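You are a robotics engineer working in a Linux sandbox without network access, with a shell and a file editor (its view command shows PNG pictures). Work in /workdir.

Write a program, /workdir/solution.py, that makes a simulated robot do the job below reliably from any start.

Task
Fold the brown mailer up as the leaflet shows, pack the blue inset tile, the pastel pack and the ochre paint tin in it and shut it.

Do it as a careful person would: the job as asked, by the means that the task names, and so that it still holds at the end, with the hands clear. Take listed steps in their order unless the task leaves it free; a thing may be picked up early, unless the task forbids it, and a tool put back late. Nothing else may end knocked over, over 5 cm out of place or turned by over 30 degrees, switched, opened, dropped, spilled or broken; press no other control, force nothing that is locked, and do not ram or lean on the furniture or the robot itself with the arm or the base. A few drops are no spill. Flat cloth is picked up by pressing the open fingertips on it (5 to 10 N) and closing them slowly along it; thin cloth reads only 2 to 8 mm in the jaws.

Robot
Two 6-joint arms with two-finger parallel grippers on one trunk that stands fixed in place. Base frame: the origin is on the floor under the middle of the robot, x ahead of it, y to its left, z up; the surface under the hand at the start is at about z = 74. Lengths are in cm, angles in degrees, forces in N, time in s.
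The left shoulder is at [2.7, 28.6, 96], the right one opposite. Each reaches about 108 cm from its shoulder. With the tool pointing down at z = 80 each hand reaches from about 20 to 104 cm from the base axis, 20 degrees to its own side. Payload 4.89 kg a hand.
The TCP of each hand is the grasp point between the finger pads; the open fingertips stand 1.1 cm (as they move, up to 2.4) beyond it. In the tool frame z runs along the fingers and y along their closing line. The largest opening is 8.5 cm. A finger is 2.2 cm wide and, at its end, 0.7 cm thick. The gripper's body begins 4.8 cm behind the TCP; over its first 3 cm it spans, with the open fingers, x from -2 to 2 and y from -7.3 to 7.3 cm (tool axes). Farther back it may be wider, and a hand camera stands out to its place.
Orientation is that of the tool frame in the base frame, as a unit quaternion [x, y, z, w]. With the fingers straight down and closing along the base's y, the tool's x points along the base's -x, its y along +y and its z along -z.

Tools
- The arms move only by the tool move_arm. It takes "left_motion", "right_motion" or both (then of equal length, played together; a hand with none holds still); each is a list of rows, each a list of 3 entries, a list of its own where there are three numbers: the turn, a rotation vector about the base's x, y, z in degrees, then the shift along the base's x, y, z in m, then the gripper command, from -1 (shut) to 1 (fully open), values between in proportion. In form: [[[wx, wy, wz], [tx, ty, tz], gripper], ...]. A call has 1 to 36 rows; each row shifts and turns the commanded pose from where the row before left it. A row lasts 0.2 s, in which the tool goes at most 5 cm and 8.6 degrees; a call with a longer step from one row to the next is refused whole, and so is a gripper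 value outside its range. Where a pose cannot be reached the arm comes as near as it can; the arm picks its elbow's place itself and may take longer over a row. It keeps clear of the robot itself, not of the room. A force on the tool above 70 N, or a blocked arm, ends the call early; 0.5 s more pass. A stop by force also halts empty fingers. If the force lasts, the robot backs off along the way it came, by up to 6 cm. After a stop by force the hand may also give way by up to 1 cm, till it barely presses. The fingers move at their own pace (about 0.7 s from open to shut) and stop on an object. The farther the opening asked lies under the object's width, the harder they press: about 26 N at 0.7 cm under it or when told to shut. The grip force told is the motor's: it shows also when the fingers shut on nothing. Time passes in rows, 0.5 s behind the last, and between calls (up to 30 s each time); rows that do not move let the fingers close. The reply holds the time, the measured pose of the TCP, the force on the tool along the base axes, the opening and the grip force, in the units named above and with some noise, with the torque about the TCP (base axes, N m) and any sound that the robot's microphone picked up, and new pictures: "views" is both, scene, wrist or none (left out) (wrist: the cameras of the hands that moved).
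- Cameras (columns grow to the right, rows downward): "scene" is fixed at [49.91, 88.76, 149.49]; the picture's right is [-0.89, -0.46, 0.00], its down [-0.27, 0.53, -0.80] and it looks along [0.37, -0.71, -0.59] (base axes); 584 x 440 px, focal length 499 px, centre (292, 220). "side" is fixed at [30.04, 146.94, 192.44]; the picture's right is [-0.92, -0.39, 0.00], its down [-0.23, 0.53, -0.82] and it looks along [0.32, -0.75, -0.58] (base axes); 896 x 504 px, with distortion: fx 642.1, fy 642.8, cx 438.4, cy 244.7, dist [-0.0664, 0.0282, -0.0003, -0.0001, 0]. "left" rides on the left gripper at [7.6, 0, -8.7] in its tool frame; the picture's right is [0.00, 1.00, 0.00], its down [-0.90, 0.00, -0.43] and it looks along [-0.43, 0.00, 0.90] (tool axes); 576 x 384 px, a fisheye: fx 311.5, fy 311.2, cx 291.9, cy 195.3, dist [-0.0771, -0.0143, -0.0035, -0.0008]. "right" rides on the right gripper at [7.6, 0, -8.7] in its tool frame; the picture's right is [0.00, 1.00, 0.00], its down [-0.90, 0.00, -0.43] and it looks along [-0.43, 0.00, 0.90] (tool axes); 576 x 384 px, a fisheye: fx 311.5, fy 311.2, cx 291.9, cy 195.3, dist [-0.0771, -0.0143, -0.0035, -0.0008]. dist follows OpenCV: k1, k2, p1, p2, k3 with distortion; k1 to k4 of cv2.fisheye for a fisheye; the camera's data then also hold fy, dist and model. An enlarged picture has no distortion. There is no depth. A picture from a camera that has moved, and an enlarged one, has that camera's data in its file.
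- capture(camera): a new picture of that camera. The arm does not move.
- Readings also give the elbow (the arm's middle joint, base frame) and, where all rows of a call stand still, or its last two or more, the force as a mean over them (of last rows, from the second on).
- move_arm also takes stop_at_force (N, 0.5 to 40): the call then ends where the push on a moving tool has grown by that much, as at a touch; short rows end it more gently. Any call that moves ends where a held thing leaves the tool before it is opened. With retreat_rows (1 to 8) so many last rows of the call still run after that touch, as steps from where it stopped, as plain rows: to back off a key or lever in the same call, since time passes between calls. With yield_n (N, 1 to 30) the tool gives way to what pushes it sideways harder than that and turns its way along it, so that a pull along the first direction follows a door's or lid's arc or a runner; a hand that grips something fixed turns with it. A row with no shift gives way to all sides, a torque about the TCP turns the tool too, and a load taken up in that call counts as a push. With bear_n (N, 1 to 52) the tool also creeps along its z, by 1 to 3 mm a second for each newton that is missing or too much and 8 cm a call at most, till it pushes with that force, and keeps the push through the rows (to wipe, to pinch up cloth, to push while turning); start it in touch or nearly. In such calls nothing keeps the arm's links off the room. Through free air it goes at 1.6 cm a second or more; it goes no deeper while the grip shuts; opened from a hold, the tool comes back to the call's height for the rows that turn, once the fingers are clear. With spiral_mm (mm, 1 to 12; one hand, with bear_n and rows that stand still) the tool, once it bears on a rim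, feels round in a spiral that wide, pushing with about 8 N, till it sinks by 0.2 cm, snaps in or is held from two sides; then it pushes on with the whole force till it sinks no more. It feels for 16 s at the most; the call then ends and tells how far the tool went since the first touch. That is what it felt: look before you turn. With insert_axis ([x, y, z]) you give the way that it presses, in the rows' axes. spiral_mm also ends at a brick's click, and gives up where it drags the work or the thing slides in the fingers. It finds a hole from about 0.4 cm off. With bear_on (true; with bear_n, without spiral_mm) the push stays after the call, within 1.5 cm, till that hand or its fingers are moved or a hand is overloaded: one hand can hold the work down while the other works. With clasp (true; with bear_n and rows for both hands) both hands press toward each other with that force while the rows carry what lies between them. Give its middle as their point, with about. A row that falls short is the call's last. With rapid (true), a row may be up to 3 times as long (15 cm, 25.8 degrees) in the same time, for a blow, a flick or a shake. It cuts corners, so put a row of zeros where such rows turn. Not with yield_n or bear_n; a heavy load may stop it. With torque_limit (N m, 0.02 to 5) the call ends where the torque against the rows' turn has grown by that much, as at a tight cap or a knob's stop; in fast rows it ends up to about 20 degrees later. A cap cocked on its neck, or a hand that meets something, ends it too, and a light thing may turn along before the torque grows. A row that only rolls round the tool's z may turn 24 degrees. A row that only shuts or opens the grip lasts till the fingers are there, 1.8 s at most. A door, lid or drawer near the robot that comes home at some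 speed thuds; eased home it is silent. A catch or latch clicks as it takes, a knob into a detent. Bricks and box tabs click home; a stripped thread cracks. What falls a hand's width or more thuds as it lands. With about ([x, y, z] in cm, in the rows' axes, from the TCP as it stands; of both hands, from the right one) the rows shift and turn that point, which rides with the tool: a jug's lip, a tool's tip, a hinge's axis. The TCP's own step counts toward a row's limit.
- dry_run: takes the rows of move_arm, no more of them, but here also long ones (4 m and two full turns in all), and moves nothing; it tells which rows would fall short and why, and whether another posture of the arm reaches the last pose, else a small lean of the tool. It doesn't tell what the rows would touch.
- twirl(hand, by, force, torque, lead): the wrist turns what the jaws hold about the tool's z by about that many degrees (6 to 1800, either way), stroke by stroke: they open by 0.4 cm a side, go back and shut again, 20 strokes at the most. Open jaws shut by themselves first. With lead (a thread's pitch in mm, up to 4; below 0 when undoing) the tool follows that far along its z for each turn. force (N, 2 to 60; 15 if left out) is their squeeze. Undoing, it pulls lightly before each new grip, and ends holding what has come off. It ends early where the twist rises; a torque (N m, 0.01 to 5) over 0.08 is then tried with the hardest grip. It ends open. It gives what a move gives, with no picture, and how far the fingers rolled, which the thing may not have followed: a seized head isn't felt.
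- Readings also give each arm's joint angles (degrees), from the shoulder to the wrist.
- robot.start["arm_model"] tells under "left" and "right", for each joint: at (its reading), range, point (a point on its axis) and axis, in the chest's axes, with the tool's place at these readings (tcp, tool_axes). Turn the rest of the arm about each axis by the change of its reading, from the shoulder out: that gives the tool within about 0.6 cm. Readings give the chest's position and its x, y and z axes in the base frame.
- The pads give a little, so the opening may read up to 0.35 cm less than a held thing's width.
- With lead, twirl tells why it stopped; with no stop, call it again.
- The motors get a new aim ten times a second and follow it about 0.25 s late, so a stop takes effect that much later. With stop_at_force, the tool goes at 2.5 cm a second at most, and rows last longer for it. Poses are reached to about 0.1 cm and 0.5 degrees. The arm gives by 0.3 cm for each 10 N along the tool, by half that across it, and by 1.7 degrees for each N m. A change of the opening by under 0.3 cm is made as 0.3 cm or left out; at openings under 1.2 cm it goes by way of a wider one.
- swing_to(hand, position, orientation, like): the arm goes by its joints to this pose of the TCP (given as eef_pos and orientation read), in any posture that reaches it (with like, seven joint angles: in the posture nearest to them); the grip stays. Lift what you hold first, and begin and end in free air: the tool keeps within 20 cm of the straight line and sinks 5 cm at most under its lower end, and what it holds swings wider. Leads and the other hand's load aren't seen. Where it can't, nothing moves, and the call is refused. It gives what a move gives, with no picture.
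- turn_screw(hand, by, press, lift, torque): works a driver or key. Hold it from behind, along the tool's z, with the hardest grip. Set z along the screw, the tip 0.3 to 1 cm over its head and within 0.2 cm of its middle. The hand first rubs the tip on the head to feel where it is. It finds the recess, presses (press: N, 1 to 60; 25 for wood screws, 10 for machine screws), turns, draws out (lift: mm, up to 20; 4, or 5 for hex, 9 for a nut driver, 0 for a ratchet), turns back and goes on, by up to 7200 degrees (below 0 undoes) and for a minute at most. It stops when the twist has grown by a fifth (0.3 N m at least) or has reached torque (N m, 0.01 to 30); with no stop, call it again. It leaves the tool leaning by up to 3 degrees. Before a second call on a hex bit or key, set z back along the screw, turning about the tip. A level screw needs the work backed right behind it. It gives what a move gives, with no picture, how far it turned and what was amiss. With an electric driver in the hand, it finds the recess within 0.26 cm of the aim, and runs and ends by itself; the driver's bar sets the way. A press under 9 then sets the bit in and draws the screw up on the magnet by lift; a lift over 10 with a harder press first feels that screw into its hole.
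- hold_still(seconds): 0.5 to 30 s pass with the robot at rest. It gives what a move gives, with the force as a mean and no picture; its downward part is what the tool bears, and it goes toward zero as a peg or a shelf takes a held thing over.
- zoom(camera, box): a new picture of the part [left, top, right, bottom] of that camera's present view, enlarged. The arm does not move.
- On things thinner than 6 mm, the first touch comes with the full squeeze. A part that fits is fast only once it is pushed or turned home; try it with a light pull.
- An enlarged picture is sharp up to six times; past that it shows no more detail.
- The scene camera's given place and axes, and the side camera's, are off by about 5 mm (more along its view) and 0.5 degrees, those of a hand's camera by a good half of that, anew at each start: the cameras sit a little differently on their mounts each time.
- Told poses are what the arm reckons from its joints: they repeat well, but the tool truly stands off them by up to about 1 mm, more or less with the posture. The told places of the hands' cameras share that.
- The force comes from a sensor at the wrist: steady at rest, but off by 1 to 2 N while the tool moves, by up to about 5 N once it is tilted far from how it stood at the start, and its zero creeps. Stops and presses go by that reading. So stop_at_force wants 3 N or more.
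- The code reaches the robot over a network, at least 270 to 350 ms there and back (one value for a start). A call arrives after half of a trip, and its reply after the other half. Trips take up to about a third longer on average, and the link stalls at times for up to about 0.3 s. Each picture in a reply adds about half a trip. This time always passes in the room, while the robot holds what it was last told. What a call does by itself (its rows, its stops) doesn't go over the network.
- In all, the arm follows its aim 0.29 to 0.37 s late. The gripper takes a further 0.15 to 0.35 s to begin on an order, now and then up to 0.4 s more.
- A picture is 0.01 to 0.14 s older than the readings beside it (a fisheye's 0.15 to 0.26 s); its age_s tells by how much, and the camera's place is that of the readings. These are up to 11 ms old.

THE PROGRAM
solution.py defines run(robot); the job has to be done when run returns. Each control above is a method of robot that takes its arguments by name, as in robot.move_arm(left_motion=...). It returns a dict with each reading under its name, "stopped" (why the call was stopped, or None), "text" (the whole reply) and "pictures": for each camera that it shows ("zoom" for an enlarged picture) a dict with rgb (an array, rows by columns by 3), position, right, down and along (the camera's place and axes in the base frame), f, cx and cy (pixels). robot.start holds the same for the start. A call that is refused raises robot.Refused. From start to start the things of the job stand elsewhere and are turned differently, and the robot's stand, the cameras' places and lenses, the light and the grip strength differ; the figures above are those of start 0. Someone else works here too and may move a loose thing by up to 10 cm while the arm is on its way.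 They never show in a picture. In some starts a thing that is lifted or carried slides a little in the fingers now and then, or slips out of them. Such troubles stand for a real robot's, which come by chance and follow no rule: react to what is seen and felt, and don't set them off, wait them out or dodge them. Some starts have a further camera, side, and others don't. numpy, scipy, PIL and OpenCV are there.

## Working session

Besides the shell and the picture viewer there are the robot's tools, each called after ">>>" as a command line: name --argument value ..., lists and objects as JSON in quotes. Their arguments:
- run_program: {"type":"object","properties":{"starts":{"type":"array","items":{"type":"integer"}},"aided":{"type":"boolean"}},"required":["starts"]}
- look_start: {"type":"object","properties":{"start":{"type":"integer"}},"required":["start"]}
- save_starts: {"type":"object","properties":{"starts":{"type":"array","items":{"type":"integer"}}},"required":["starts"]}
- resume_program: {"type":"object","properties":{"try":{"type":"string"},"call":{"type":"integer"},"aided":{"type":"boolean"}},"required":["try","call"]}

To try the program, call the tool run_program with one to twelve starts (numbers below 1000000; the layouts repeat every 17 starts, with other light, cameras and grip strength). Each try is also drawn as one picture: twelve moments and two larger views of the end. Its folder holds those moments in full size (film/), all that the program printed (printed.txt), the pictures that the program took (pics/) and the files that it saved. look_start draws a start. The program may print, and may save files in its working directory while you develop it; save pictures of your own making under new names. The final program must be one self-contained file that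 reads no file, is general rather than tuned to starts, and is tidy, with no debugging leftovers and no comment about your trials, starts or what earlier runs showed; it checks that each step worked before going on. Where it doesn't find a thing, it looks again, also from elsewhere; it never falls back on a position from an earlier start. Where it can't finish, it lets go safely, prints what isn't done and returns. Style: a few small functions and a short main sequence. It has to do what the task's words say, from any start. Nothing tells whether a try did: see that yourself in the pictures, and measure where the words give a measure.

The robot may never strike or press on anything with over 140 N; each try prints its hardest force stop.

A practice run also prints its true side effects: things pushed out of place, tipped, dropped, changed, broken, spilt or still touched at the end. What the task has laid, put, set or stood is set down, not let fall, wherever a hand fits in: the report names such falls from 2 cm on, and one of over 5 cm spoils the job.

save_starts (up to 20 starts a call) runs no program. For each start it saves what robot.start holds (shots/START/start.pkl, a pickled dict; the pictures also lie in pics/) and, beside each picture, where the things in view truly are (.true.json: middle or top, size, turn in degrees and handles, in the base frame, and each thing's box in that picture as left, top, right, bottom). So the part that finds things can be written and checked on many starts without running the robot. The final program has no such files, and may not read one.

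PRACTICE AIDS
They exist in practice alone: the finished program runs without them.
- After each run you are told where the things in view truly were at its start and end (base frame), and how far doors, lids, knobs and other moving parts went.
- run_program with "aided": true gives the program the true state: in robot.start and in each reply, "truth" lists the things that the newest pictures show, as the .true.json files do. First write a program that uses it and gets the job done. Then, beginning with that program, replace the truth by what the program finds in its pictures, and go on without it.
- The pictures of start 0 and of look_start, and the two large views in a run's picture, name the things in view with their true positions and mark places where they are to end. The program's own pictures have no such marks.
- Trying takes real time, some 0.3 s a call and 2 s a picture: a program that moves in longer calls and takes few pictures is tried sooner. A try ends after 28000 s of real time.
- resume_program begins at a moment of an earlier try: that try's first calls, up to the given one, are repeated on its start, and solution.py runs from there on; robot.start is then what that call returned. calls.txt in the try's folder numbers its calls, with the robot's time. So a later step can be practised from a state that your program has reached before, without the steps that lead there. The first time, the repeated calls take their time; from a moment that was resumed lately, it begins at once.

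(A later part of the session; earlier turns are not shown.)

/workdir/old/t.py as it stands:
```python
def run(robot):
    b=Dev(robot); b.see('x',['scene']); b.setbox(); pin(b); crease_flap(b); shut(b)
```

```bash
cd /workdir && cat p1.py && cat p3.py
```

```text
"""Fold the brown mailer, pack the tile, the pastels and the paint tin in it, and shut it.

Lengths are in cm and angles in degrees. A pose on the table is (x, y, heading). The mailer's
own frame lies under the middle of its floor: u runs toward the lid, v to the left, z up.
"""
from collections import namedtuple
from contextlib import suppress

import cv2
import numpy as np
from scipy.spatial import ConvexHull
from scipy.spatial.transform import Rotation

LEFT, RIGHT = 1, -1
HANDS = {LEFT: "left", RIGHT: "right"}
X, Y, Z = np.eye(3)
BASE = np.zeros(3)
TABLE = 74.0
OPEN = 8.5
TILE, PACK, TIN = "blue inset tile", "pastel pack", "ochre paint tin"


class Unfinished(Exception):
    """A step did not work."""


def require(condition, complaint):
    if not condition:
        raise Unfinished(complaint)


# ---------------------------------------------------------------- geometry

def sin(degrees):
    return np.sin(np.radians(degrees))


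def cos(degrees):
    return np.cos(np.radians(degrees))


def turn(axis, degrees):
    return Rotation.from_rotvec(np.multiply(axis, degrees), degrees=True).as_matrix()


def span(start, end, step=8):
    return np.linspace(start, end, int(np.ceil(abs(end - start) / step)) + 1)


def to_base(pose, points):
    return np.asarray(points) @ turn(Z, pose[2]).T + [pose[0], pose[1], TABLE]


def to_local(pose, points):
    return (np.asarray(points) - [pose[0], pose[1], TABLE]) @ turn(Z, pose[2])


def slant(side, forward=0, inward=0, spin=0):
    """Tool axes: the fingers point down, tipped forward and toward the other hand's side."""
    return turn(X, -side * inward) @ turn(Y, -forward) @ turn(Z, side * spin) @ np.diag([-1, 1, -1])


def tip_length(gap):
    """How far the fingertips stand beyond the TCP at this opening."""
    return np.sqrt(5.7 ** 2 - (gap / 2 - 0.6) ** 2) - 3.27


def tip_drop(axes):
    """How far the lowest corner of the shut fingertips lies under their middle."""
    return 1.1 * abs(axes[2, 0]) + 0.65 * abs(axes[2, 1])


# ---------------------------------------------------------------- the robot

Aim = namedtuple("Aim", "tcp axes gap")
View = namedtuple("View", "side rgb position axes lens")


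def rotation_between(start, end):
    return Rotation.from_matrix(end.axes @ start.axes.T).as_rotvec(degrees=True)


def subdivide(start, way, step, twist):
    """The way as aims that lie one row apart."""
    aims = []
    for end in way:
        shift, rotation = end.tcp - start.tcp, rotation_between(start, end)
        count = int(np.ceil(max(np.linalg.norm(shift) / step, np.linalg.norm(rotation) / twist, 1)))
        aims += [Aim(start.tcp + shift * k, turn(rotation, k) @ start.axes, end.gap)
                 for k in np.arange(1, count + 1) / count]
        start = end
    return aims


def as_rows(start, aims):
    return [[rotation_between(a, b).tolist(), ((b.tcp - a.tcp) / 100).tolist(), 2 * b.gap / OPEN - 1]
            for a, b in zip([start] + aims, aims)]


class Cell:
    """The robot, and what is known of the things before it."""

    def __init__(self, robot):
        self.robot, self.reply = robot, robot.start
        self.aims = {side: self.measured(side, min(self.width(side), OPEN)) for side in HANDS}
        self.mounts = {side: np.zeros(6) for side in HANDS}
        self.gains = {side: np.ones(3, np.float32) for side in HANDS}
        self.box = BASE
        self.places = {}
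        self.bare = None
        self.clicks = 0

    def width(self, side):
        return self.reply[HANDS[side] + "_gripper_width"]

    def force(self, side):
        return np.array(self.reply[HANDS[side] + "_ft_force"])

    def measured(self, side, gap):
        axes = Rotation.from_quat(self.reply[HANDS[side] + "_orientation"]).as_matrix()
        return Aim(np.array(self.reply[HANDS[side] + "_eef_pos"]), axes, gap)

    def at(self, u, v, z, axes, gap=0.0, frame=None):
        """The aim that has the fingertips at this point of the frame, else of the mailer."""
        frame = self.box if frame is None else frame
        axes = turn(Z, frame[2]) @ axes
        return Aim(to_base(frame, [u, v, z]) - tip_length(gap) * axes[:, 2], axes, gap)

    def shifted(self, side, by):
        return self.aims[side]._replace(tcp=self.aims[side].tcp + by)

    def call(self, plans, options):
        """Play one call's rows; return why it was stopped, if it was."""
        rows = {HANDS[side] + "_motion": as_rows(self.aims[side], plan) for side, plan in plans.items()}
        self.reply = self.robot.move_arm(**rows, **options)
        self.clicks += self.reply["text"].count("click")
        self.aims.update({side: plan[-1] for side, plan in plans.items()})
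        stopped = self.reply["stopped"] or ""
        if stopped or "bear_n" in options or "out of reach" in self.reply["text"]:
            self.aims = {side: self.measured(side, aim.gap) if stopped or side in plans else aim
                         for side, aim in self.aims.items()}
        require("passed its limit" not in stopped, "a hand met something hard")
        return stopped

    def move_both(self, ways, step=4.0, twist=8.0, **options):
        """Move the hands through their ways, by step cm and twist degrees a row; False if stopped."""
        plans = {side: subdivide(self.aims[side], way, step, twist) for side, way in ways.items()}
        count = max(map(len, plans.values()))
        plans = {side: plan + plan[-1:] * (count - len(plan)) for side, plan in plans.items()}
        held = {side: [aim] for side, aim in self.aims.items()}
        stopped = self.call({side: plan[:36] for side, plan in plans.items()}, options)
        if "left the tool" in stopped:
            row = min(int(stopped.split("row")[1].split()[0].strip(":,")), count - 1)
            return self.move_both({**held, **{side: plan[row:] for side, plan in plans.items()}}, 4.5, 8.5, **options)
        if count > 36 and not stopped:
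            return self.move_both({side: plan[36:] for side, plan in plans.items()}, 4.5, 8.5, **options)
        return not stopped

    def move(self, side, way, step=4.0, twist=8.0, **options):
        return self.move_both({side: way}, step, twist, **options)

    def grip(self, side, gap):
        self.move(side, [self.aims[side]._replace(gap=gap)])
        return self.width(side)

    def pinch(self, side):
        """Shut the fingers; return the thickness of what is between them."""
        self.grip(side, 0)
        return self.grip(side, 0)

    def wait(self, seconds):
        self.reply = self.robot.hold_still(seconds=seconds)

    def view(self, side):
        picture = self.robot.capture(camera=HANDS[side])["pictures"][HANDS[side]]
        axes = np.column_stack([picture[name] for name in ("right", "down", "along")])
        return View(side, picture["rgb"].astype(np.float32), np.array(picture["position"]), axes, picture)

    def corrected(self, view):
        """The view corrected for its camera's colour cast and for how that sits on the hand."""
        shift, rotation = self.mounts[view.side].reshape(2, 3)
        return view._replace(rgb=view.rgb * self.gains[view.side], position=view.position + view.axes @ shift,
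                             axes=view.axes @ Rotation.from_rotvec(rotation).as_matrix())
# ---------------------------------------------------------------- folding the tray

END_HINGE, SIDE_HINGE, WING_HINGE, RIM = 6.4, 10.3, 9.1, 6.6
CORE = 0.15
UPRIGHT = slant(LEFT)


def pushing(cell, point, push, axes):
    """The aim with the shut fingertips behind the card at this point, to push it that way."""
    x, y, z = axes.T @ push
    depth = CORE + 1.1 * abs(x) + max(0.65 * abs(y), 1.25 * abs(y) - 0.6 * z)
    return cell.at(*(point - depth * push), axes)


def rest(cell, side):
    return cell.at(-3, side * 29, 16, UPRIGHT)


def press_floor(cell, u, v, axes, depth):
    """Hold the blank down with the left fingertips."""
    touching = 2 * CORE + tip_drop(axes)
    cell.move(LEFT, [cell.at(u, v, touching + 0.5, axes)])
    cell.move(LEFT, [cell.at(u, v, touching - depth, axes)], step=0.4)
    require(cell.force(LEFT)[2] > 5, "the blank is not held down")


def set_crease(cell, side, seconds, way_back):
    """Hold the card bent until its crease has set, and back off; return how hard it pushed."""
    cell.wait(seconds)
    loaded = cell.force(side)
    cell.move(side, way_back, step=2)
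    cell.wait(1)
    return np.linalg.norm(loaded - cell.force(side))


def drag(cell, goal):
    """Slide the blank toward the goal under both hands' fingertips; it follows about half way."""
    def over_flaps(z):
        return {side: [cell.at(0, side * 19.5, z, turn(Z, -cell.box[2]) @ UPRIGHT)] for side in HANDS}

    spots = [[0, side * 19.5, 0] for side in HANDS]
    strokes = to_base(goal, spots) - to_base(cell.box, spots)
    strokes *= min(1.7, 10 / np.linalg.norm(strokes, axis=1).max())
    cell.move_both(over_flaps(4))
    if cell.move_both(over_flaps(0.7), step=0.5, stop_at_force=10):
        cell.move_both({side: [cell.aims[side]] * 3 for side in HANDS}, bear_n=7)
        cell.move_both({side: [cell.shifted(side, by)] for side, by in zip(HANDS, strokes)}, step=1.5, bear_n=7)
    cell.move_both({side: [cell.shifted(side, 6 * Z)] for side in HANDS})


def lifting(cell, hinge, v, radius, overlap, angles):
    """Aims that raise what lies before a hinge on the side of the right fingers."""
    axes = slant(RIGHT, 33)
    offset = [hinge, v, CORE] + overlap * axes[:, 2] + 1.1 * axes[:, 0]
    return [cell.at(*(offset + turn(Y, a) @ [-radius, 0, -CORE]), axes) for a in angles]


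def raise_lid_part(cell):
    """Bend the blank at the back wall's foot and press its floor down, so that the lid lifts."""
    below = slant(RIGHT, 33)
    cell.move_both({LEFT: [cell.at(10, 3, 6, UPRIGHT)], RIGHT: [cell.at(-16, -4, z, below) for z in (6, -2.5)]})
    press_floor(cell, 10, 3, UPRIGHT, 0.75)
    way = lifting(cell, END_HINGE, -4, 19.1, 2, span(-3.5, 52, 5))
    cell.move(RIGHT, way, step=2)
    felt = set_crease(cell, RIGHT, 3, way[:3:-1])
    cell.move(RIGHT, [cell.at(-17, -8, 6, below), cell.at(-10, -24, 16, UPRIGHT)], step=3)
    require(felt > 0.4, "the blank was not lifted")

    def on_floor(angle):
        axes = slant(LEFT, np.interp(angle, [5, 30], [70, 45]))
        return cell.at(END_HINGE - 11.3 * cos(angle), -4, 11.3 * sin(angle) + 2 * CORE + tip_drop(axes), axes)

    cell.move(LEFT, [cell.at(10, 3, 10, UPRIGHT), cell.at(2, -1, 13, slant(LEFT, 30)), on_floor(42)])
    cell.move(LEFT, [on_floor(angle) for angle in span(42, 3)], step=1.5)
    press_floor(cell, -4.9, -4, slant(LEFT, 70), 1.0)


def fold_back_wall(cell):
    """Bend the back wall far over the floor; it springs back to upright."""
    def behind(angle):
        radius = np.interp(angle, [100, 128, 140], [14.5, 8.5, 7.3])
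        v = np.interp(angle, [100, 125, 140], [-12.3, -9.3, -6.5])
        point = [END_HINGE, v, CORE] + turn(Y, -angle) @ [radius, 0, -1.3 - 1.3 * max(0, cos(angle))]
        return cell.at(*point, slant(RIGHT, 0, np.interp(angle, [128, 146], [58, 30]), 90))

    axes = slant(RIGHT, 0, 58, 90)
    cell.move(RIGHT, [cell.at(14, -22, 12, axes), cell.at(21, -19, 4, axes), *map(behind, span(20, 140, 6))], step=2)
    cell.move(RIGHT, [behind(angle) for angle in span(140, 158, 4)], step=1)
    felt = set_crease(cell, RIGHT, 8, [behind(angle) for angle in span(158, 78, 6)])
    cell.move(RIGHT, [cell.at(15, -22, 13, axes)], step=2)
    require(felt > 2, "the back wall was not folded")


def fold_front_wall(cell):
    holding, below = slant(LEFT, 14, 20), slant(RIGHT, 33)
    cell.move_both({LEFT: [cell.at(-5, -4, 4, slant(LEFT, 65)), cell.at(2.2, 2.5, 4, holding)],
                    RIGHT: [cell.at(-4, -26, 14, UPRIGHT), cell.at(-16, -18, 8, below)]})
    press_floor(cell, 2.2, 2.5, holding, 1.0)
    cell.move(RIGHT, [cell.at(-16, -4.5, z, below) for z in (2, -2.5)])
    over = lifting(cell, -END_HINGE, -4.5, 4.6, 0, span(50, 142))
    cell.move(RIGHT, lifting(cell, -END_HINGE, -4.5, 6.3, 2, span(-10, 48)) + over, step=1)
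    require(set_crease(cell, RIGHT, 5, over[:0:-1]) > 2, "the front wall was not folded")


def fold_ear(cell, side, end):
    """Bend an ear of the back wall (end 1) or of the front wall (end -1) inward; True if it was felt."""
    up = turn(Y, 4 if end > 0 else -10) @ Z
    pivot, way = [end * END_HINGE, side * 10, CORE] + 2.2 * up, []
    for angle in span(-54 if end > 0 else -25, 155, 11):
        along = turn(up, end * side * angle) @ (side * Y)
        axes = slant(side, 5, 35) if end < 0 else \
            slant(side, np.interp(angle, [0, 70], [0, 17]), np.interp(angle, [50, 120], [52, 40]))
        way.append(pushing(cell, pivot + 4.2 * along, end * side * np.cross(up, along), axes))
    outside = slant(side, 5, 45)
    cell.move(side, [cell.at(0, side * 22, 8, outside), cell.at(0.5 + end * 12, side * 21, 7, outside)])
    if end > 0:
        cell.move(side, [cell.at(12.5, side * 13.5, 3.5, slant(side, 0, 52))])
    cell.move(side, way[:1])
    cell.move(side, way, step=1.5)
    felt = set_crease(cell, side, 5, way[:-9:-1])
    cell.move(side, way[-9:-11:-1] + [cell.at(0, side * 22, 8, outside)], step=2)
    return felt > 0.3


def fold_ears(cell, side):
    for end in (1, -1):
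        require(any(fold_ear(cell, side, end) for _ in range(2)), f"a {HANDS[side]} ear was not folded")


def turn_wing(cell, side, far, settled):
    """Grip the lid's wing, set the back wall upright by it, and bend it so far that it keeps the settled angle."""
    def at_wing(angle, gap=0.0, radius=2.0, back=0.0):
        swing = turn(Z, side * angle)
        point = [END_HINGE + back, side * WING_HINGE, 13.3] + side * radius * swing[:, 1]
        return cell.at(*point, swing @ slant(side, 0, 65, -90), gap)

    cell.move(side, [rest(cell, side), at_wing(0, 6.5, 11, 1), at_wing(0, 6.5, 2.6, 1)])
    require(0.1 < cell.pinch(side) < 0.6, f"the {HANDS[side]} wing is not in the grip")
    cell.move(side, [at_wing(angle) for angle in span(0, far, 5)], step=1.5)
    cell.wait(4)
    cell.move(side, [at_wing(angle) for angle in span(far, settled, 5)], step=2)
    cell.move(side, [at_wing(settled, 3)])
    cell.move(side, [at_wing(settled, 3, 9), at_wing(0, 3, 11)], step=2)


def hold_front_wall(cell):
    """Hand the mailer over from the left fingertips to the right hand's grip."""
    axes = slant(RIGHT, 0, 0, -90)
    cell.move(RIGHT, [cell.at(*point, axes, 6) for point in
                      [(-7, -12, 13), (-7, -5.5, 10), (-7, -5.5, 3.3), (-END_HINGE, -5.5, 3.3)]])
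    cell.grip(RIGHT, 0)
    cell.move(RIGHT, [cell.shifted(RIGHT, -0.15 * Z)])
    require(0.1 < cell.width(RIGHT) < 0.6, "the front wall is not standing")
    cell.move(LEFT, [cell.at(1, 3, 9, slant(LEFT, 14, 20)), cell.at(0, 18, 11, slant(LEFT, 5, 30))])


def hold_side_wall(cell, side, u=0.0, forward=0.0):
    axes = slant(side, forward)
    cell.move(side, [cell.at(*point, axes, 3.8) for point in
                     [(u - 1, side * 13, 12), (u, side * 9.95, 8), (u, side * 9.95, 3.3)]])
    require(0.6 < cell.pinch(side) < 1.3, f"the {HANDS[side]} wall is not a double wall")


def let_go(cell, side):
    cell.grip(side, 3)
    cell.move(side, [cell.shifted(side, -9 * cell.aims[side].axes[:, 2]), rest(cell, side)])


def at_side(cell, side, inward, z, lean, gap=0.0):
    """The aim with the inner finger's tip this far inward of the side wall's foot."""
    axes = slant(side, 0, lean)
    return cell.at(*([0, side * (SIDE_HINGE - inward), z] + side * axes[:, 1] * gap / 2), axes, gap)


def raise_side(cell, side):
    """Tip the mailer to get a finger under the side flap, then bring the flap up and over."""
    def carrying(angle):
        along = np.array([-cos(angle), sin(angle)])
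        point = 13.2 * along + 1.8 * np.array([sin(42), -cos(42)]) if angle < 48 else 11.4 * along
        return at_side(cell, side, *(point + [-1.3 * cos(42), CORE - 1.3 * sin(42)]), 42)

    def over(angle, lean, gap):
        return at_side(cell, side, 5.1 * sin(angle) - 0.4 * cos(angle), 6.45 + 5.1 * cos(angle) + 0.3 * sin(angle),
                       lean, gap)

    level, foot = cell.aims[-side], to_base(cell.box, [0, -side * SIDE_HINGE, 0])
    tip = turn(turn(Z, cell.box[2]) @ X, side * 11)
    tipped = Aim(foot + tip @ (level.tcp - foot), tip @ level.axes, 0)
    cell.move_both({-side: [tipped], side: [at_side(cell, side, -17, 8, 42), at_side(cell, side, -16.5, 1.6, 42)]},
                   step=3, twist=3)
    cell.move(side, [at_side(cell, side, -11.9, 1.6, 42)], step=2)
    cell.move(-side, [level], twist=3)
    cell.move(side, [carrying(angle) for angle in span(19, 70)], step=1.5)
    cell.move(side, [over(angle, np.interp(angle, [10, 50], [42, 35]), 0) for angle in span(10, 50)], step=1)
    cell.move(side, [over(50, 35, gap) for gap in np.linspace(0, 7, 13)])
    cell.move(side, [over(angle, np.interp(angle, [50, 90], [35, 28]), 7) for angle in span(50, 90)], step=1)


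def roll_side(cell, side):
    """Squeeze the inner wall down over the ears, and press it until its tabs click."""
    def squeezing(angle):
        radius, lean = np.interp(angle, [0, 30, 72, 90], [4.5, 5.2, 5.4, 4.7]), np.interp(angle, [0, 40], [28, 0])
        inward = 0.7 + radius * cos(angle) + CORE * sin(angle)
        gap = (inward + np.interp(angle, [0, 40, 90], [1, 0.35, 0.15])) / cos(lean)
        return at_side(cell, side, inward, 6.35 - radius * sin(angle) + CORE * cos(angle), lean, gap)

    clicks = cell.clicks
    for start, end in ((0, 40), (40, 70), (70, 80), (80, 90)):
        cell.move(side, [squeezing(angle) for angle in span(start, end, 4)], step=0.7)
    require(cell.pinch(side) < 1.3, f"the {HANDS[side]} inner wall did not go down")
    cell.grip(side, 3.4)
    cell.move(side, [cell.shifted(side, 8 * Z)])
    cell.grip(side, 0)
    cell.move(side, [cell.at(0, side * 9.8, z, UPRIGHT) for z in (9, 7.3)])
    cell.move(side, [cell.at(0, side * 9.8, 5.7, UPRIGHT)], step=0.2)
    cell.wait(1)
    cell.move(side, [cell.at(0, side * 9.8, 9, UPRIGHT)])
    require(cell.clicks > clicks, f"the {HANDS[side]} wall's tabs did not click")


def fold_side(cell, side):
    """Bend the wing back out of the side flap's way, and roll that flap into a double wall."""
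    turn_wing(cell, side, -30, -12)
    cell.move(side, [rest(cell, side)])
    raise_side(cell, side)
    roll_side(cell, side)


# ---------------------------------------------------------------- shutting

LID_HINGE = np.array([END_HINGE, 0, RIM - CORE])


def squeeze_wing(cell, side):
    """Squeeze the bent wing toward the lid between the fingers; True if it went all the way."""
    def at_wing(angle):
        swing = turn(Z, -side * np.interp(angle, [55, 90, 130], [35, 25, 0]))
        axes, across = swing @ slant(side, 0, 70, -90), swing[:, 0]
        along = turn(Z, side * angle) @ (side * Y)
        push = side * np.cross(Z, along)
        gap = (4 * sin(angle) + np.interp(angle, [55, 90, 130], [1.3, 0.9, 0.35])) / across[0]
        depth = CORE + 1.1 * abs(axes[:, 0] @ push) + 0.9 * max(0, -across @ push)
        return cell.at(*([END_HINGE, side * WING_HINGE, 12] + 4 * along - depth * push + across * gap / 2), axes, gap)

    outside = cell.at(6, side * 19, 12, slant(side, 0, 65, -90), 4)
    cell.move(side, [outside, at_wing(35)])
    cell.move(side, [at_wing(angle) for angle in span(35, 90, 5)], step=1)
    cell.move(side, [at_wing(angle) for angle in span(90, 157, 4)], step=1)
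    cell.wait(7)
    squeezed = cell.width(side) < cell.aims[side].gap + 0.6
    cell.move(side, [at_wing(angle) for angle in span(157, 75, 6)] + [outside], step=2)
    return squeezed


def fold_wing(cell, side):
    turn_wing(cell, side, 100, 56)
    require(any(squeeze_wing(cell, side) for _ in range(3)), f"the {HANDS[side]} wing was not folded")
    cell.move(side, [rest(cell, side)])


def pinning(cell, height):
    """The left fingers lying on the left wall's rim, out of the lid's way."""
    axes = turn(Z, 15) @ slant(LEFT, 0, 78, 90)
    return cell.at(*([0, SIDE_HINGE, RIM + height] + 1.1 * axes[:, 0]), axes)


def pin_rim(cell):
    cell.move(LEFT, [cell.at(-2, 18, 11, slant(LEFT, 15, 70, 90)), pinning(cell, 2), pinning(cell, 0.4)])
    cell.move(LEFT, [pinning(cell, -0.9)], step=0.4)
    cell.move(LEFT, [cell.shifted(LEFT, -0.15 * Y)])
    require(cell.force(LEFT)[2] > 8, "the mailer is not held down")


def flap_point(lid, flap, v, radius):
    return LID_HINGE + v * Y + turn(Y, -lid) @ (12.4 * Z + turn(Y, -flap) @ (radius * Z))


def crease_flap(cell):
    """Grip the tuck flap and bend it inward, leaning the lid back meanwhile."""
    def at_flap(angle, gap=0.0, radius=2.2):
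        lid = np.interp(angle, [68, 116], [0, -32])
        axes = turn(Y, -lid - angle) @ slant(RIGHT, 0, 28, -90)
        return cell.at(*flap_point(lid, angle, 1, radius), axes, gap)

    cell.move(RIGHT, [cell.at(-4, -22, 28, UPRIGHT), at_flap(0, 6, 9), at_flap(0, 6, 2.9)])
    require(0.1 < cell.pinch(RIGHT) < 0.6, "the tuck flap is not in the grip")
    cell.move(RIGHT, [at_flap(angle) for angle in span(0, 116, 5)], step=2)
    cell.wait(7)
    cell.move(RIGHT, [at_flap(angle) for angle in span(116, 68, 5)], step=2)
    cell.move(RIGHT, [at_flap(68, 3)])
    cell.move(RIGHT, [at_flap(68, 3, 9)], step=2)


def lower_lid(cell):
    """Bend the lid down until its wings are inside; it springs back half way."""
    def on_lid(angle):
        return pushing(cell, LID_HINGE + turn(Y, -angle) @ [0, 2, 10.7], turn(Y, -angle) @ -X, slant(RIGHT, -4))

    cell.move(RIGHT, [cell.at(0, 0, 28, slant(RIGHT, 30, 0, -45)), cell.at(10.5, 2, 23, UPRIGHT), on_lid(-14)])
    free = cell.move(RIGHT, [on_lid(angle) for angle in span(-14, 76, 5)], step=1.5, stop_at_force=12)
    require(free, "the lid's wings do not go in")
    cell.wait(1)
    cell.move(RIGHT, [on_lid(angle) for angle in span(76, 35)], step=2)


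def tuck_flap(cell):
    """Steer the flap in behind the front wall and press the lid down."""
    def on_flap(lid, flap):
        axes = slant(RIGHT, np.interp(lid + flap, [90, 165], [0, 60]), 0, -90)
        return pushing(cell, flap_point(lid, flap, 4.5, 3.7), turn(Y, -lid - flap) @ -X, axes)

    stages = [(42, 55), (48, 75), (51, 95), (53, 114), (62, 114), (68, 112)]
    upright, pressing = slant(RIGHT, 0, 0, -90), slant(RIGHT, 10, 0, -90)
    cell.move(RIGHT, [cell.at(-4, 4.5, 21, upright), on_flap(*stages[0])], step=2)
    cell.move(RIGHT, [on_flap(*angles) for a, b in zip(stages, stages[1:]) for angles in np.linspace(a, b, 7)[1:]],
              step=1)
    cell.move(RIGHT, [cell.shifted(RIGHT, -4 * cell.aims[RIGHT].axes[:, 2])], step=1)
    cell.move(RIGHT, [cell.at(-10, 0, 15, upright), cell.at(-4, 0, 14, pressing)])
    cell.move(RIGHT, [cell.at(-4.5, 0, 6.4, pressing)], step=0.5, stop_at_force=15)
    cell.wait(6)
    cell.move(RIGHT, [cell.at(-4.5, 0, 9, pressing)], step=0.5)
    cell.move(RIGHT, [cell.at(-4.5, 0, 21, pressing), rest(cell, RIGHT)])


def is_shut(cell):
    """Take the left hand off the rim, and look across the lid for card that stands above it."""
    cell.move(LEFT, [pinning(cell, 3), cell.at(-2, 17, 10, turn(Z, 10) @ slant(LEFT, 0, 70, 90))])
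    cell.wait(3)
    view = cell.corrected(cell.view(LEFT))
    on_lid, over_lid = (to_base(cell.box, [[[u, v, z] for u in span(-5, -1, 0.3)]])
                        for v, z in ((-6, RIM), (-SIDE_HINGE, RIM + 0.8)))
    return shows(view, BROWN, on_lid).mean() > 0.5 > shows(view, BROWN, over_lid).mean()
```

```bash
cd /workdir && cat p4.py && cat t.py && cat dev.py && cat r.py && cat mk.sh && ls
```

```text
# ---------------------------------------------------------------- looking about

# Where the fingertips stand for a look at the table: x, y, forward slant and spin.
VANTAGES = [(72, 22, -8, 0), (76, 22, 0, -90), (72, 24, -10, -45), (76, 36, 5, 0), (66, 38, -5, 0)]


def look_from(cell, x, y, forward, spin):
    cell.move_both({side: [cell.at(x, side * y, 28, slant(side, forward, 0, spin), OPEN, BASE)] for side in HANDS})
    return [cell.view(side) for side in HANDS]


def search(cell, name, thing, views=(), calibrate=False):
    """The thing's pose from these views, or else from one vantage after another."""
    for vantage in [None] * bool(views) + VANTAGES:
        pose = locate(cell, look_from(cell, *vantage) if vantage else views, thing, (75, 0), 60, calibrate)
        if pose is not None:
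            return pose
    raise Unfinished(f"the {name} is not to be found")


def survey(cell):
    """Find the blank and the items, calibrate the cameras on the blank, and choose its work pose."""
    views = [view for vantage in VANTAGES[:3] for view in look_from(cell, *vantage)]
    cell.gains = {side: balance(views, side) for side in HANDS}
    cell.box = search(cell, "mailer", BLANK, views, calibrate=True)
    cell.places = {name: search(cell, name, thing, views) for name, thing in ITEMS.items()}
    views = [cell.corrected(view) for view in views]
    cell.bare = bare_table(views)
    return np.array([table_edge(views[:2]) + 8.3, -4, 0])


def look_again(cell):
    """Take the blank's pose anew, and that of the items which show beside it."""
    views = look_from(cell, *VANTAGES[0])
    cell.box = search(cell, "mailer", BLANK, views)
    for name, thing in ITEMS.items():
        seen = locate(cell, views, thing, cell.places[name], 14)
        if seen is not None:
            cell.places[name] = seen


def follow_box(cell, side, thing, v, z):
    """Look down on the mailer with one hand and take its pose anew; return the views that showed it."""
    for u in (-2, -4, 0):
        cell.move(side, [cell.at(u, side * v, z, slant(side, -6), OPEN)])
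        views = [cell.view(side)]
        pose = locate(cell, views, thing, cell.box, 12)
        if pose is not None:
            cell.box = pose
            return views
    raise Unfinished("the mailer is not to be found")


# ---------------------------------------------------------------- handling the items

# u, v: the place in the mailer; forward: the fingers' slant, which keeps the hand off the lid;
# symmetry: the turn after which the item looks the same.
Packing = namedtuple("Packing", "u v forward symmetry")
PACKING = {TIN: Packing(3.1, 3.0, 22, 15), TILE: Packing(-2.6, 3.0, 0, 90), PACK: Packing(0.4, -3.4, 10, 180)}
LOW, HIGH = 2.6, 8.5


def half_size(name):
    return ITEMS[name].solids[0].max(axis=0)[:2]


def clearance(cell, name, points):
    """The least distance from the points to the other items."""
    return min(np.linalg.norm(np.maximum(abs(to_local(pose, points)[:, :2]) - half_size(other), 0), axis=1).min()
               for other, pose in cell.places.items() if other != name)


def grip_frame(cell, side, name):
    """The item's pose, turned so that the fingers have room and the wrist an easy posture."""
    def cost(frame):
        fingers = to_base(frame, [[0, way * (half_size(name)[1] + 1.5), 0] for way in HANDS])
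        return abs(frame[2] + side * 10) + 100 * max(0, 1.8 - clearance(cell, name, fingers))

    frames = [cell.places[name] + Z * turned for turned in range(-360, 360, PACKING[name].symmetry)]
    return min((frame for frame in frames if abs(frame[2] + side * 10) <= 100), key=cost)


def at_item(cell, side, name, frame, lift, gap=0.0):
    """The aim that grips the item when it stands in this frame, lifted by so much."""
    axes = slant(side, PACKING[name].forward)
    return cell.at(0, 0, lift + 0.3 + tip_drop(axes), axes, 2 * half_size(name)[1], frame)._replace(gap=gap)


def holds(cell, side, name):
    return abs(cell.width(side) - 2 * half_size(name)[1]) < 0.7


def home_in(cell, side, name):
    """Come down on the item, looking on the way; True once it lies right under the open fingers."""
    for distance in (11, 3, 3, 3):
        aim = at_item(cell, side, name, grip_frame(cell, side, name), 0, OPEN)
        cell.move(side, [aim._replace(tcp=aim.tcp - distance * aim.axes[:, 2])])
        expected, seen = cell.places[name], locate(cell, [cell.view(side)], ITEMS[name], cell.places[name], 14)
        if seen is None:
            break
        cell.places[name] = seen
        if distance == 3 and np.linalg.norm(seen[:2] - expected[:2]) < 1.5:
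            return True
    return False


def pick(cell, side, name):
    """Grip the item; return the frame of the grip, or None."""
    if home_in(cell, side, name):
        frame, gap = grip_frame(cell, side, name), 2 * half_size(name)[1] + 1.8
        cell.move(side, [at_item(cell, side, name, frame, 2.5, gap)])
        if cell.move(side, [at_item(cell, side, name, frame, 0, gap)], step=0.5, stop_at_force=8):
            cell.pinch(side)
            if holds(cell, side, name):
                return frame
        cell.grip(side, gap)
    cell.move(side, [cell.shifted(side, 10 * Z)])
    return None


def set_down(cell, side, name, frame, floor):
    """Lower the item until it stands and let go of it; False if it was lost, or found no room."""
    standing = at_item(cell, side, name, frame, floor - 0.05)
    if holds(cell, side, name):
        cell.move(side, [standing], step=0.5, stop_at_force=5)
    if not holds(cell, side, name) or cell.aims[side].tcp[2] > standing.tcp[2] + 2.5:
        return False
    cell.grip(side, 2 * half_size(name)[1] + 0.7)
    cell.move(side, [at_item(cell, side, name, frame, 10, cell.aims[side].gap)], step=2)
    cell.places[name] = frame
    return True


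def in_the_way(places, boxes, margin):
    """Which of these places the mailer or a hand would pass over, with the mailer in these poses."""
    u, v, _ = np.array([to_local(box, places) for box in boxes]).T
    return (abs(v) < np.interp(u, [9, 16], [30, 20]) + margin).any(axis=1)


def parking_spot(cell, side, name, boxes):
    """The nearest free spot on this hand's side, within its easy reach."""
    reached = (abs(GRID[..., 0] - boxes[-1][0] - 8.5) < 10.5) & (abs(side * GRID[..., 1] - 39) < 16)
    spots = GRID[::4, ::4][(cell.bare & reached)[::4, ::4]] * [1, 1, 0]
    spots = [spot for spot in spots[~in_the_way(spots, boxes, 6.5)] if clearance(cell, name, [spot]) > 8]
    require(spots, f"there is no room to put the {name} aside")
    return min(spots, key=lambda spot: np.linalg.norm(spot[:2] - cell.places[name][:2]))


def near_side(cell, name):
    return LEFT if cell.places[name][1] > cell.box[1] else RIGHT


def clear_table(cell, goal):
    """Put the items aside that lie where the mailer is to be slid and folded."""
    boxes = np.linspace(cell.box, goal, 5)
    for _ in range(10):
        names = [name for name in ITEMS if in_the_way([cell.places[name]], boxes, half_size(name).max())[0]]
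        if not names:
            return
        name, side = names[0], near_side(cell, names[0])
        frame = pick(cell, side, name)
        if frame is not None:
            spot = parking_spot(cell, side, name, boxes) + Z * frame[2]
            cell.move(side, [at_item(cell, side, name, place, LOW) for place in (frame, spot)], step=2)
            if set_down(cell, side, name, spot, 0):
                continue
            require(not holds(cell, side, name), f"the {name} finds no room")
        cell.places[name] = search(cell, name, ITEMS[name])
    raise Unfinished("the items could not be put aside")


def is_inside(cell, name):
    u, v, _ = to_local(cell.box, cell.places[name])
    return abs(u) < END_HINGE and abs(v) < SIDE_HINGE


def carry_in(cell, side, name, frame):
    """Carry the item low round the lid's wing, then over the side wall to its place, or else back."""
    def in_box(u, v):
        return to_base(cell.box, [u, v, 0]) * [1, 1, 0] + Z * cell.box[2]

    u, v = PACKING[name][:2]
    way = [at_item(cell, side, name, place, lift) for place, lift in
           [(frame, LOW), (in_box(3, side * 28), LOW), (in_box(0, side * 21), LOW), (in_box(0, side * 18), HIGH),
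            (in_box(0, v), HIGH), (in_box(u, v), HIGH)]]
    cell.move(side, way[:1], step=1.5)
    if holds(cell, side, name):
        cell.move(side, way, step=2.5)
    if not set_down(cell, side, name, in_box(u, v), 2 * CORE) and holds(cell, side, name):
        cell.move(side, way[::-1], step=2.5)
        require(set_down(cell, side, name, frame, 0) or not holds(cell, side, name), f"the {name} finds no room")


def pack(cell, name):
    """Bring the item into the mailer, and see that it lies there."""
    for _ in range(5):
        side = near_side(cell, name)
        frame = pick(cell, side, name)
        if frame is not None:
            carry_in(cell, side, name, frame)
        cell.move(side, [cell.shifted(side, 6 * Z), cell.at(-3, side * 20, 22, UPRIGHT, OPEN)])
        cell.places[name] = search(cell, name, ITEMS[name], follow_box(cell, side, TRAY, 2, 22))
        cell.move(side, [cell.at(-3, side * 20, 22, UPRIGHT), rest(cell, side)])
        if is_inside(cell, name):
            return
    raise Unfinished(f"the {name} could not be packed")


# ---------------------------------------------------------------- the job

def place_blank(cell):
    """Bring the blank square before the robot, its front wall over the table's edge."""
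    goal = survey(cell)
    for _ in range(12):
        clear_table(cell, goal)
        if np.linalg.norm((goal - cell.box)[:2]) < 0.6 and abs(cell.box[2]) < 2:
            return
        drag(cell, goal)
        look_again(cell)
    raise Unfinished("the blank could not be slid into place")


def fold_tray(cell):
    raise_lid_part(cell)
    fold_back_wall(cell)
    fold_front_wall(cell)
    fold_ears(cell, RIGHT)
    hold_front_wall(cell)
    fold_ears(cell, LEFT)
    follow_box(cell, LEFT, FLAPS, 21, 16)
    fold_side(cell, LEFT)
    hold_side_wall(cell, LEFT)
    let_go(cell, RIGHT)
    fold_side(cell, RIGHT)
    cell.move(RIGHT, [rest(cell, RIGHT)])
    let_go(cell, LEFT)


def pack_items(cell):
    for name in PACKING:
        pack(cell, name)


def shut(cell):
    hold_side_wall(cell, RIGHT, -3.8, 15)
    fold_wing(cell, LEFT)
    hold_side_wall(cell, LEFT, -3.8, 15)
    let_go(cell, RIGHT)
    fold_wing(cell, RIGHT)
    let_go(cell, LEFT)
    pin_rim(cell)
    crease_flap(cell)
    lower_lid(cell)
    tuck_flap(cell)
    if not is_shut(cell):
        pin_rim(cell)
        tuck_flap(cell)
        require(is_shut(cell), "the lid does not stay down")
    cell.move(LEFT, [rest(cell, LEFT)])


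def withdraw(cell, side):
    """Set down what the hand still carries, let go, and take the hand up and away."""
    if cell.aims[side].gap == 0 and cell.width(side) > 3:
        cell.move(side, [cell.shifted(side, (TABLE + 2 - cell.aims[side].tcp[2]) * Z)], step=0.5, stop_at_force=5)
    if cell.width(side) > 0.1:
        cell.grip(side, min(cell.width(side) + 1.5, OPEN))
    back = -6 * cell.aims[side].axes[:, 2]
    cell.move(side, [cell.shifted(side, back + height * Z) for height in (4, 12)], step=2)


def run(robot):
    cell = Cell(robot)
    to_do = ["fold the mailer up", "pack the items", "shut the mailer"]
    try:
        place_blank(cell)
        for step in (fold_tray, pack_items, shut):
            step(cell)
            to_do.pop(0)
    except (Unfinished, robot.Refused) as trouble:
        for side in (RIGHT, LEFT):
            with suppress(Unfinished, robot.Refused):
                withdraw(cell, side)
        print(f"Stopped, because {trouble}. Not done: {', '.join(to_do)}.")
def resumed(robot):
    spy=Spy(robot); cell=Cell(spy)
    a,b=cell.aims[LEFT].tcp,cell.aims[RIGHT].tcp
    h=np.degrees(np.arctan2(*(a-b)[[1,0]]))-90
    cell.box=np.array([*((a+b)/2+turn(Z,h)@[3,0,0])[:2],h])
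    for s in HANDS: cell.aims[s]=rest(cell,s)._replace(gap=cell.aims[s].gap)
    return cell
_call=Cell.call
def call(s,plans,options):
    r=_call(s,plans,options)
    if D.trace:
        for c in ('scene','left'): s.robot.capture(camera=c)
        tb=true_box()
        log('  c',D.calls,''.join('LR'[k<0] for k in plans),'err',f1([*to_local(s.box,tb)[:2],tb[2]-s.box[2]]),*[f"{n}={D.T[n]['now']:.0f}" for n in('B','LID','TF','F') if n in D.T],'FL',f1(s.force(LEFT),0),'FR',f1(s.force(RIGHT),0),'w',f1(s.width(RIGHT),2))
    return r
Cell.call=call; D.trace=True
def run(robot):
    cell=resumed(robot); log('box',f1(cell.box,2)); report(cell,'start')
    pin_rim(cell); crease_flap(cell); lower_lid(cell); tuck_flap(cell)


# ================= dev layer
import pickle, functools
from PIL import Image
def log(*a):
    with open('log.txt','a') as f: print(*a,file=f)
def f1(x,n=1): return str(np.round(np.asarray(x,float),n).tolist()).replace(', ',' ').replace('.0 ',' ').replace('.0]',']')
SHORT={'front wall':'F','back wall':'B','lid':'LID','left front ear':'eFL','right front ear':'eFR','left back ear':'eBL','right back ear':'eBR','left outer wall':'oL','right outer wall':'oR','left wall top':'tL','right wall top':'tR','left inner wall':'iL','right inner wall':'iR','tuck flap':'TF','left lid wing':'wL','right lid wing':'wR'}
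class D: t=0; T={}; shown={}; n=0; calls=0; views=0; cam=None; items={}; shots=True
class Spy:
    def __init__(s,r): s.r=r; s.start=r.start; s.Refused=getattr(r,'Refused',KeyError); take(r.start)
    def __getattr__(s,k):
        def f(**kw):
            r=getattr(s.r,k)(**kw); D.calls+=1; take(r); D.t=r.get('t',0) or D.t
            if k!='capture' and k!='zoom':
                for l in r['text'].split('\n'):
                    if not any(l.startswith(x) for x in('t:','stops so far','left_','right_','chest','left joints','right joints')) and l.strip(): log(f'    !{D.calls}',l[:110])
            elif k=='capture' and kw['camera'] in('left','right'):
                p=r['pictures'][kw['camera']]; pickle.dump((kw['camera'],p,dict(D.T),D.cell.box,dict(D.cell.mounts),dict(D.cell.gains)),open(f'view{D.calls:03d}.pkl','wb'))
            return r
        return f
def take(r):
    for t in r.get('truth') or []:
        n=t['name'].replace('brown mailer','').strip() or 'box'; D.T[SHORT.get(n,n)]=t
def true_box():
    t=D.T['box']; return np.array([*t['centre'][:2],t['yaw']+90])
def report(cell,tag,shot=True):
    if shot and D.shots:
        if D.cam is None: D.cam=cell.robot.capture(camera='scene')['pictures']['scene']
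        c=D.cam; d=to_base(cell.box,[2,0,5])-c['position']; z=d@c['along']; q=np.array([d@c['right'],d@c['down']])/z*c['f']+[c['cx'],c['cy']]
        H,W=c['rgb'].shape[:2]; a=min(30*c['f']/np.linalg.norm(d),W/2-1); e=a*H/W; x=np.clip(q[0],a,W-a); y=np.clip(q[1],e,H-e)
        Image.fromarray(cell.robot.zoom(camera='scene',box=[int(x-a),int(y-e),int(x+a),int(y+e)])['pictures']['zoom']['rgb']).save(f'{D.n:02d}{tag}.png'); D.n+=1
    o=[f'{D.calls} {tag}',D.felt]; D.felt=''
    if 'box' in D.T:
        ch=[n for n in sorted(D.T) if abs(D.T[n].get('now',0)-D.shown.get(n,0))>1.4]
        for n in ch: D.shown[n]=D.T[n]['now']
        tb=true_box(); o+=[f"{n}={D.T[n]['now']:.0f}" for n in ch]+['err'+f1([*to_local(cell.box,tb)[:2],tb[2]-cell.box[2]])]
        if D.T['box']['tilt']: o+=[f"tilt{D.T['box']['tilt']}"]
        for n in ITEMS:
            if n in D.T and n in cell.places:
                c=np.array(D.T[n]['centre'])
                if n not in D.items or np.abs(c-D.items[n]).max()>0.25:
                    D.items[n]=c; l=to_local(tb,c); o+=[n.split()[-1]+('in'+f1(l) if abs(l[1])<10 else f1(c[:2]))+'e'+f1(c[:2]-cell.places[n][:2])]
    log(*o)
def watch(name,shot=True):
    f=globals()[name]
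    def g(cell,*a,**k):
        tag=name+''.join({1:'L',-1:'R'}.get(x,'') for x in a[:1] if isinstance(x,int))
        try:
            r=f(cell,*a,**k)
            if isinstance(r,(bool,np.bool_)) and not r: log('FAIL',tag,'returned False')
            return r
        except Unfinished as e: log('FAIL',tag,e); raise
        finally: report(cell,tag,shot)
    globals()[name]=g
for _n in 'survey drag raise_lid_part fold_back_wall fold_front_wall fold_ear hold_front_wall turn_wing raise_side roll_side hold_side_wall set_down squeeze_wing crease_flap lower_lid tuck_flap'.split(): watch(_n)
for _n in 'look_again place_blank follow_box pack pin_rim is_shut'.split(): watch(_n,False)
_sc=set_crease
def set_crease(cell,*a):
    r=_sc(cell,*a); D.felt=f'felt{r:.1f}'; return r
D.felt=''
_init=Cell.__init__
def _i(s,r): _init(s,r); D.cell=s
Cell.__init__=_i
_run=run
def run(robot):
    _run(Spy(robot)); log('box',f1(D.cell.box),'mounts',*[f1(m*[1,1,1,57,57,57],2) for m in D.cell.mounts.values()],'t',D.t)
_w=Cell.wait
def _wait(s,seconds):
    _w(s,seconds)
    if seconds==7:
        s.robot.capture(camera='scene'); D.top=' '.join(f"{n}^{D.T[n]['now']:.0f}" for n in('wL','wR','TF') if n in D.T and D.T[n]['now']>100); log('   ',D.top,*[f'w^{s.width(h)-s.aims[h].gap:.2f}' for h in HANDS if 1<s.aims[h].gap<3])
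Cell.wait=_wait

def shot(cell,tag,cam='scene',at=(0,0,5),size=12):
    c=cell.robot.capture(camera=cam)['pictures'][cam]
    d=to_base(cell.box,at)-c['position']; z=d@c['along']; q=np.array([d@c['right'],d@c['down']])/z*c['f']+[c['cx'],c['cy']]
    H,W=c['rgb'].shape[:2]; a=min(size*c['f']/np.linalg.norm(d),W/2-1); e=a*H/W; x=np.clip(q[0],a,W-a); y=np.clip(q[1],e,H-e)
    Image.fromarray(cell.robot.zoom(camera=cam,box=[int(x-a),int(y-e),int(x+a),int(y+e)])['pictures']['zoom']['rgb']).save(f's{D.n:02d}{tag}.png'); D.n+=1
def tipat(cell,side):
    m=cell.measured(side,0); return to_local(true_box(),m.tcp+m.axes[:,2]*tip_length(cell.width(side)))
def state(cell,tag,names=('LID','wL','wR','TF','B')):
    cell.robot.capture(camera='scene')
    log(tag,*[f"{n}={D.T[n]['now']:.0f}" for n in names if n in D.T],'err'+f1([*to_local(cell.box,true_box())[:2],true_box()[2]-cell.box[2]]),*[f'{HANDS[s][0]} F{f1(cell.force(s))} tip{f1(tipat(cell,s),2)} w{cell.width(s):.2f}' for s in HANDS])
#!/bin/bash
cd /workdir
{ cat p1.py; for f in p2.py p3.py p4.py "$@"; do printf '\n\n'; cat $f; done; } > solution.py
__pycache__
dev.py
ed.py
ends.py
f.py
kin.py
last.sh
lib.py
logs.sh
mk.sh
mock.py
mock2.py
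mock3.py
mont.py
old
ortho.py
ov.py
p1.py
p2.py
p3.py
p4.py
pics
r.py
runs
seq.py
shots
sm.py
solution.py
start0
t.py
tv.py
v
```

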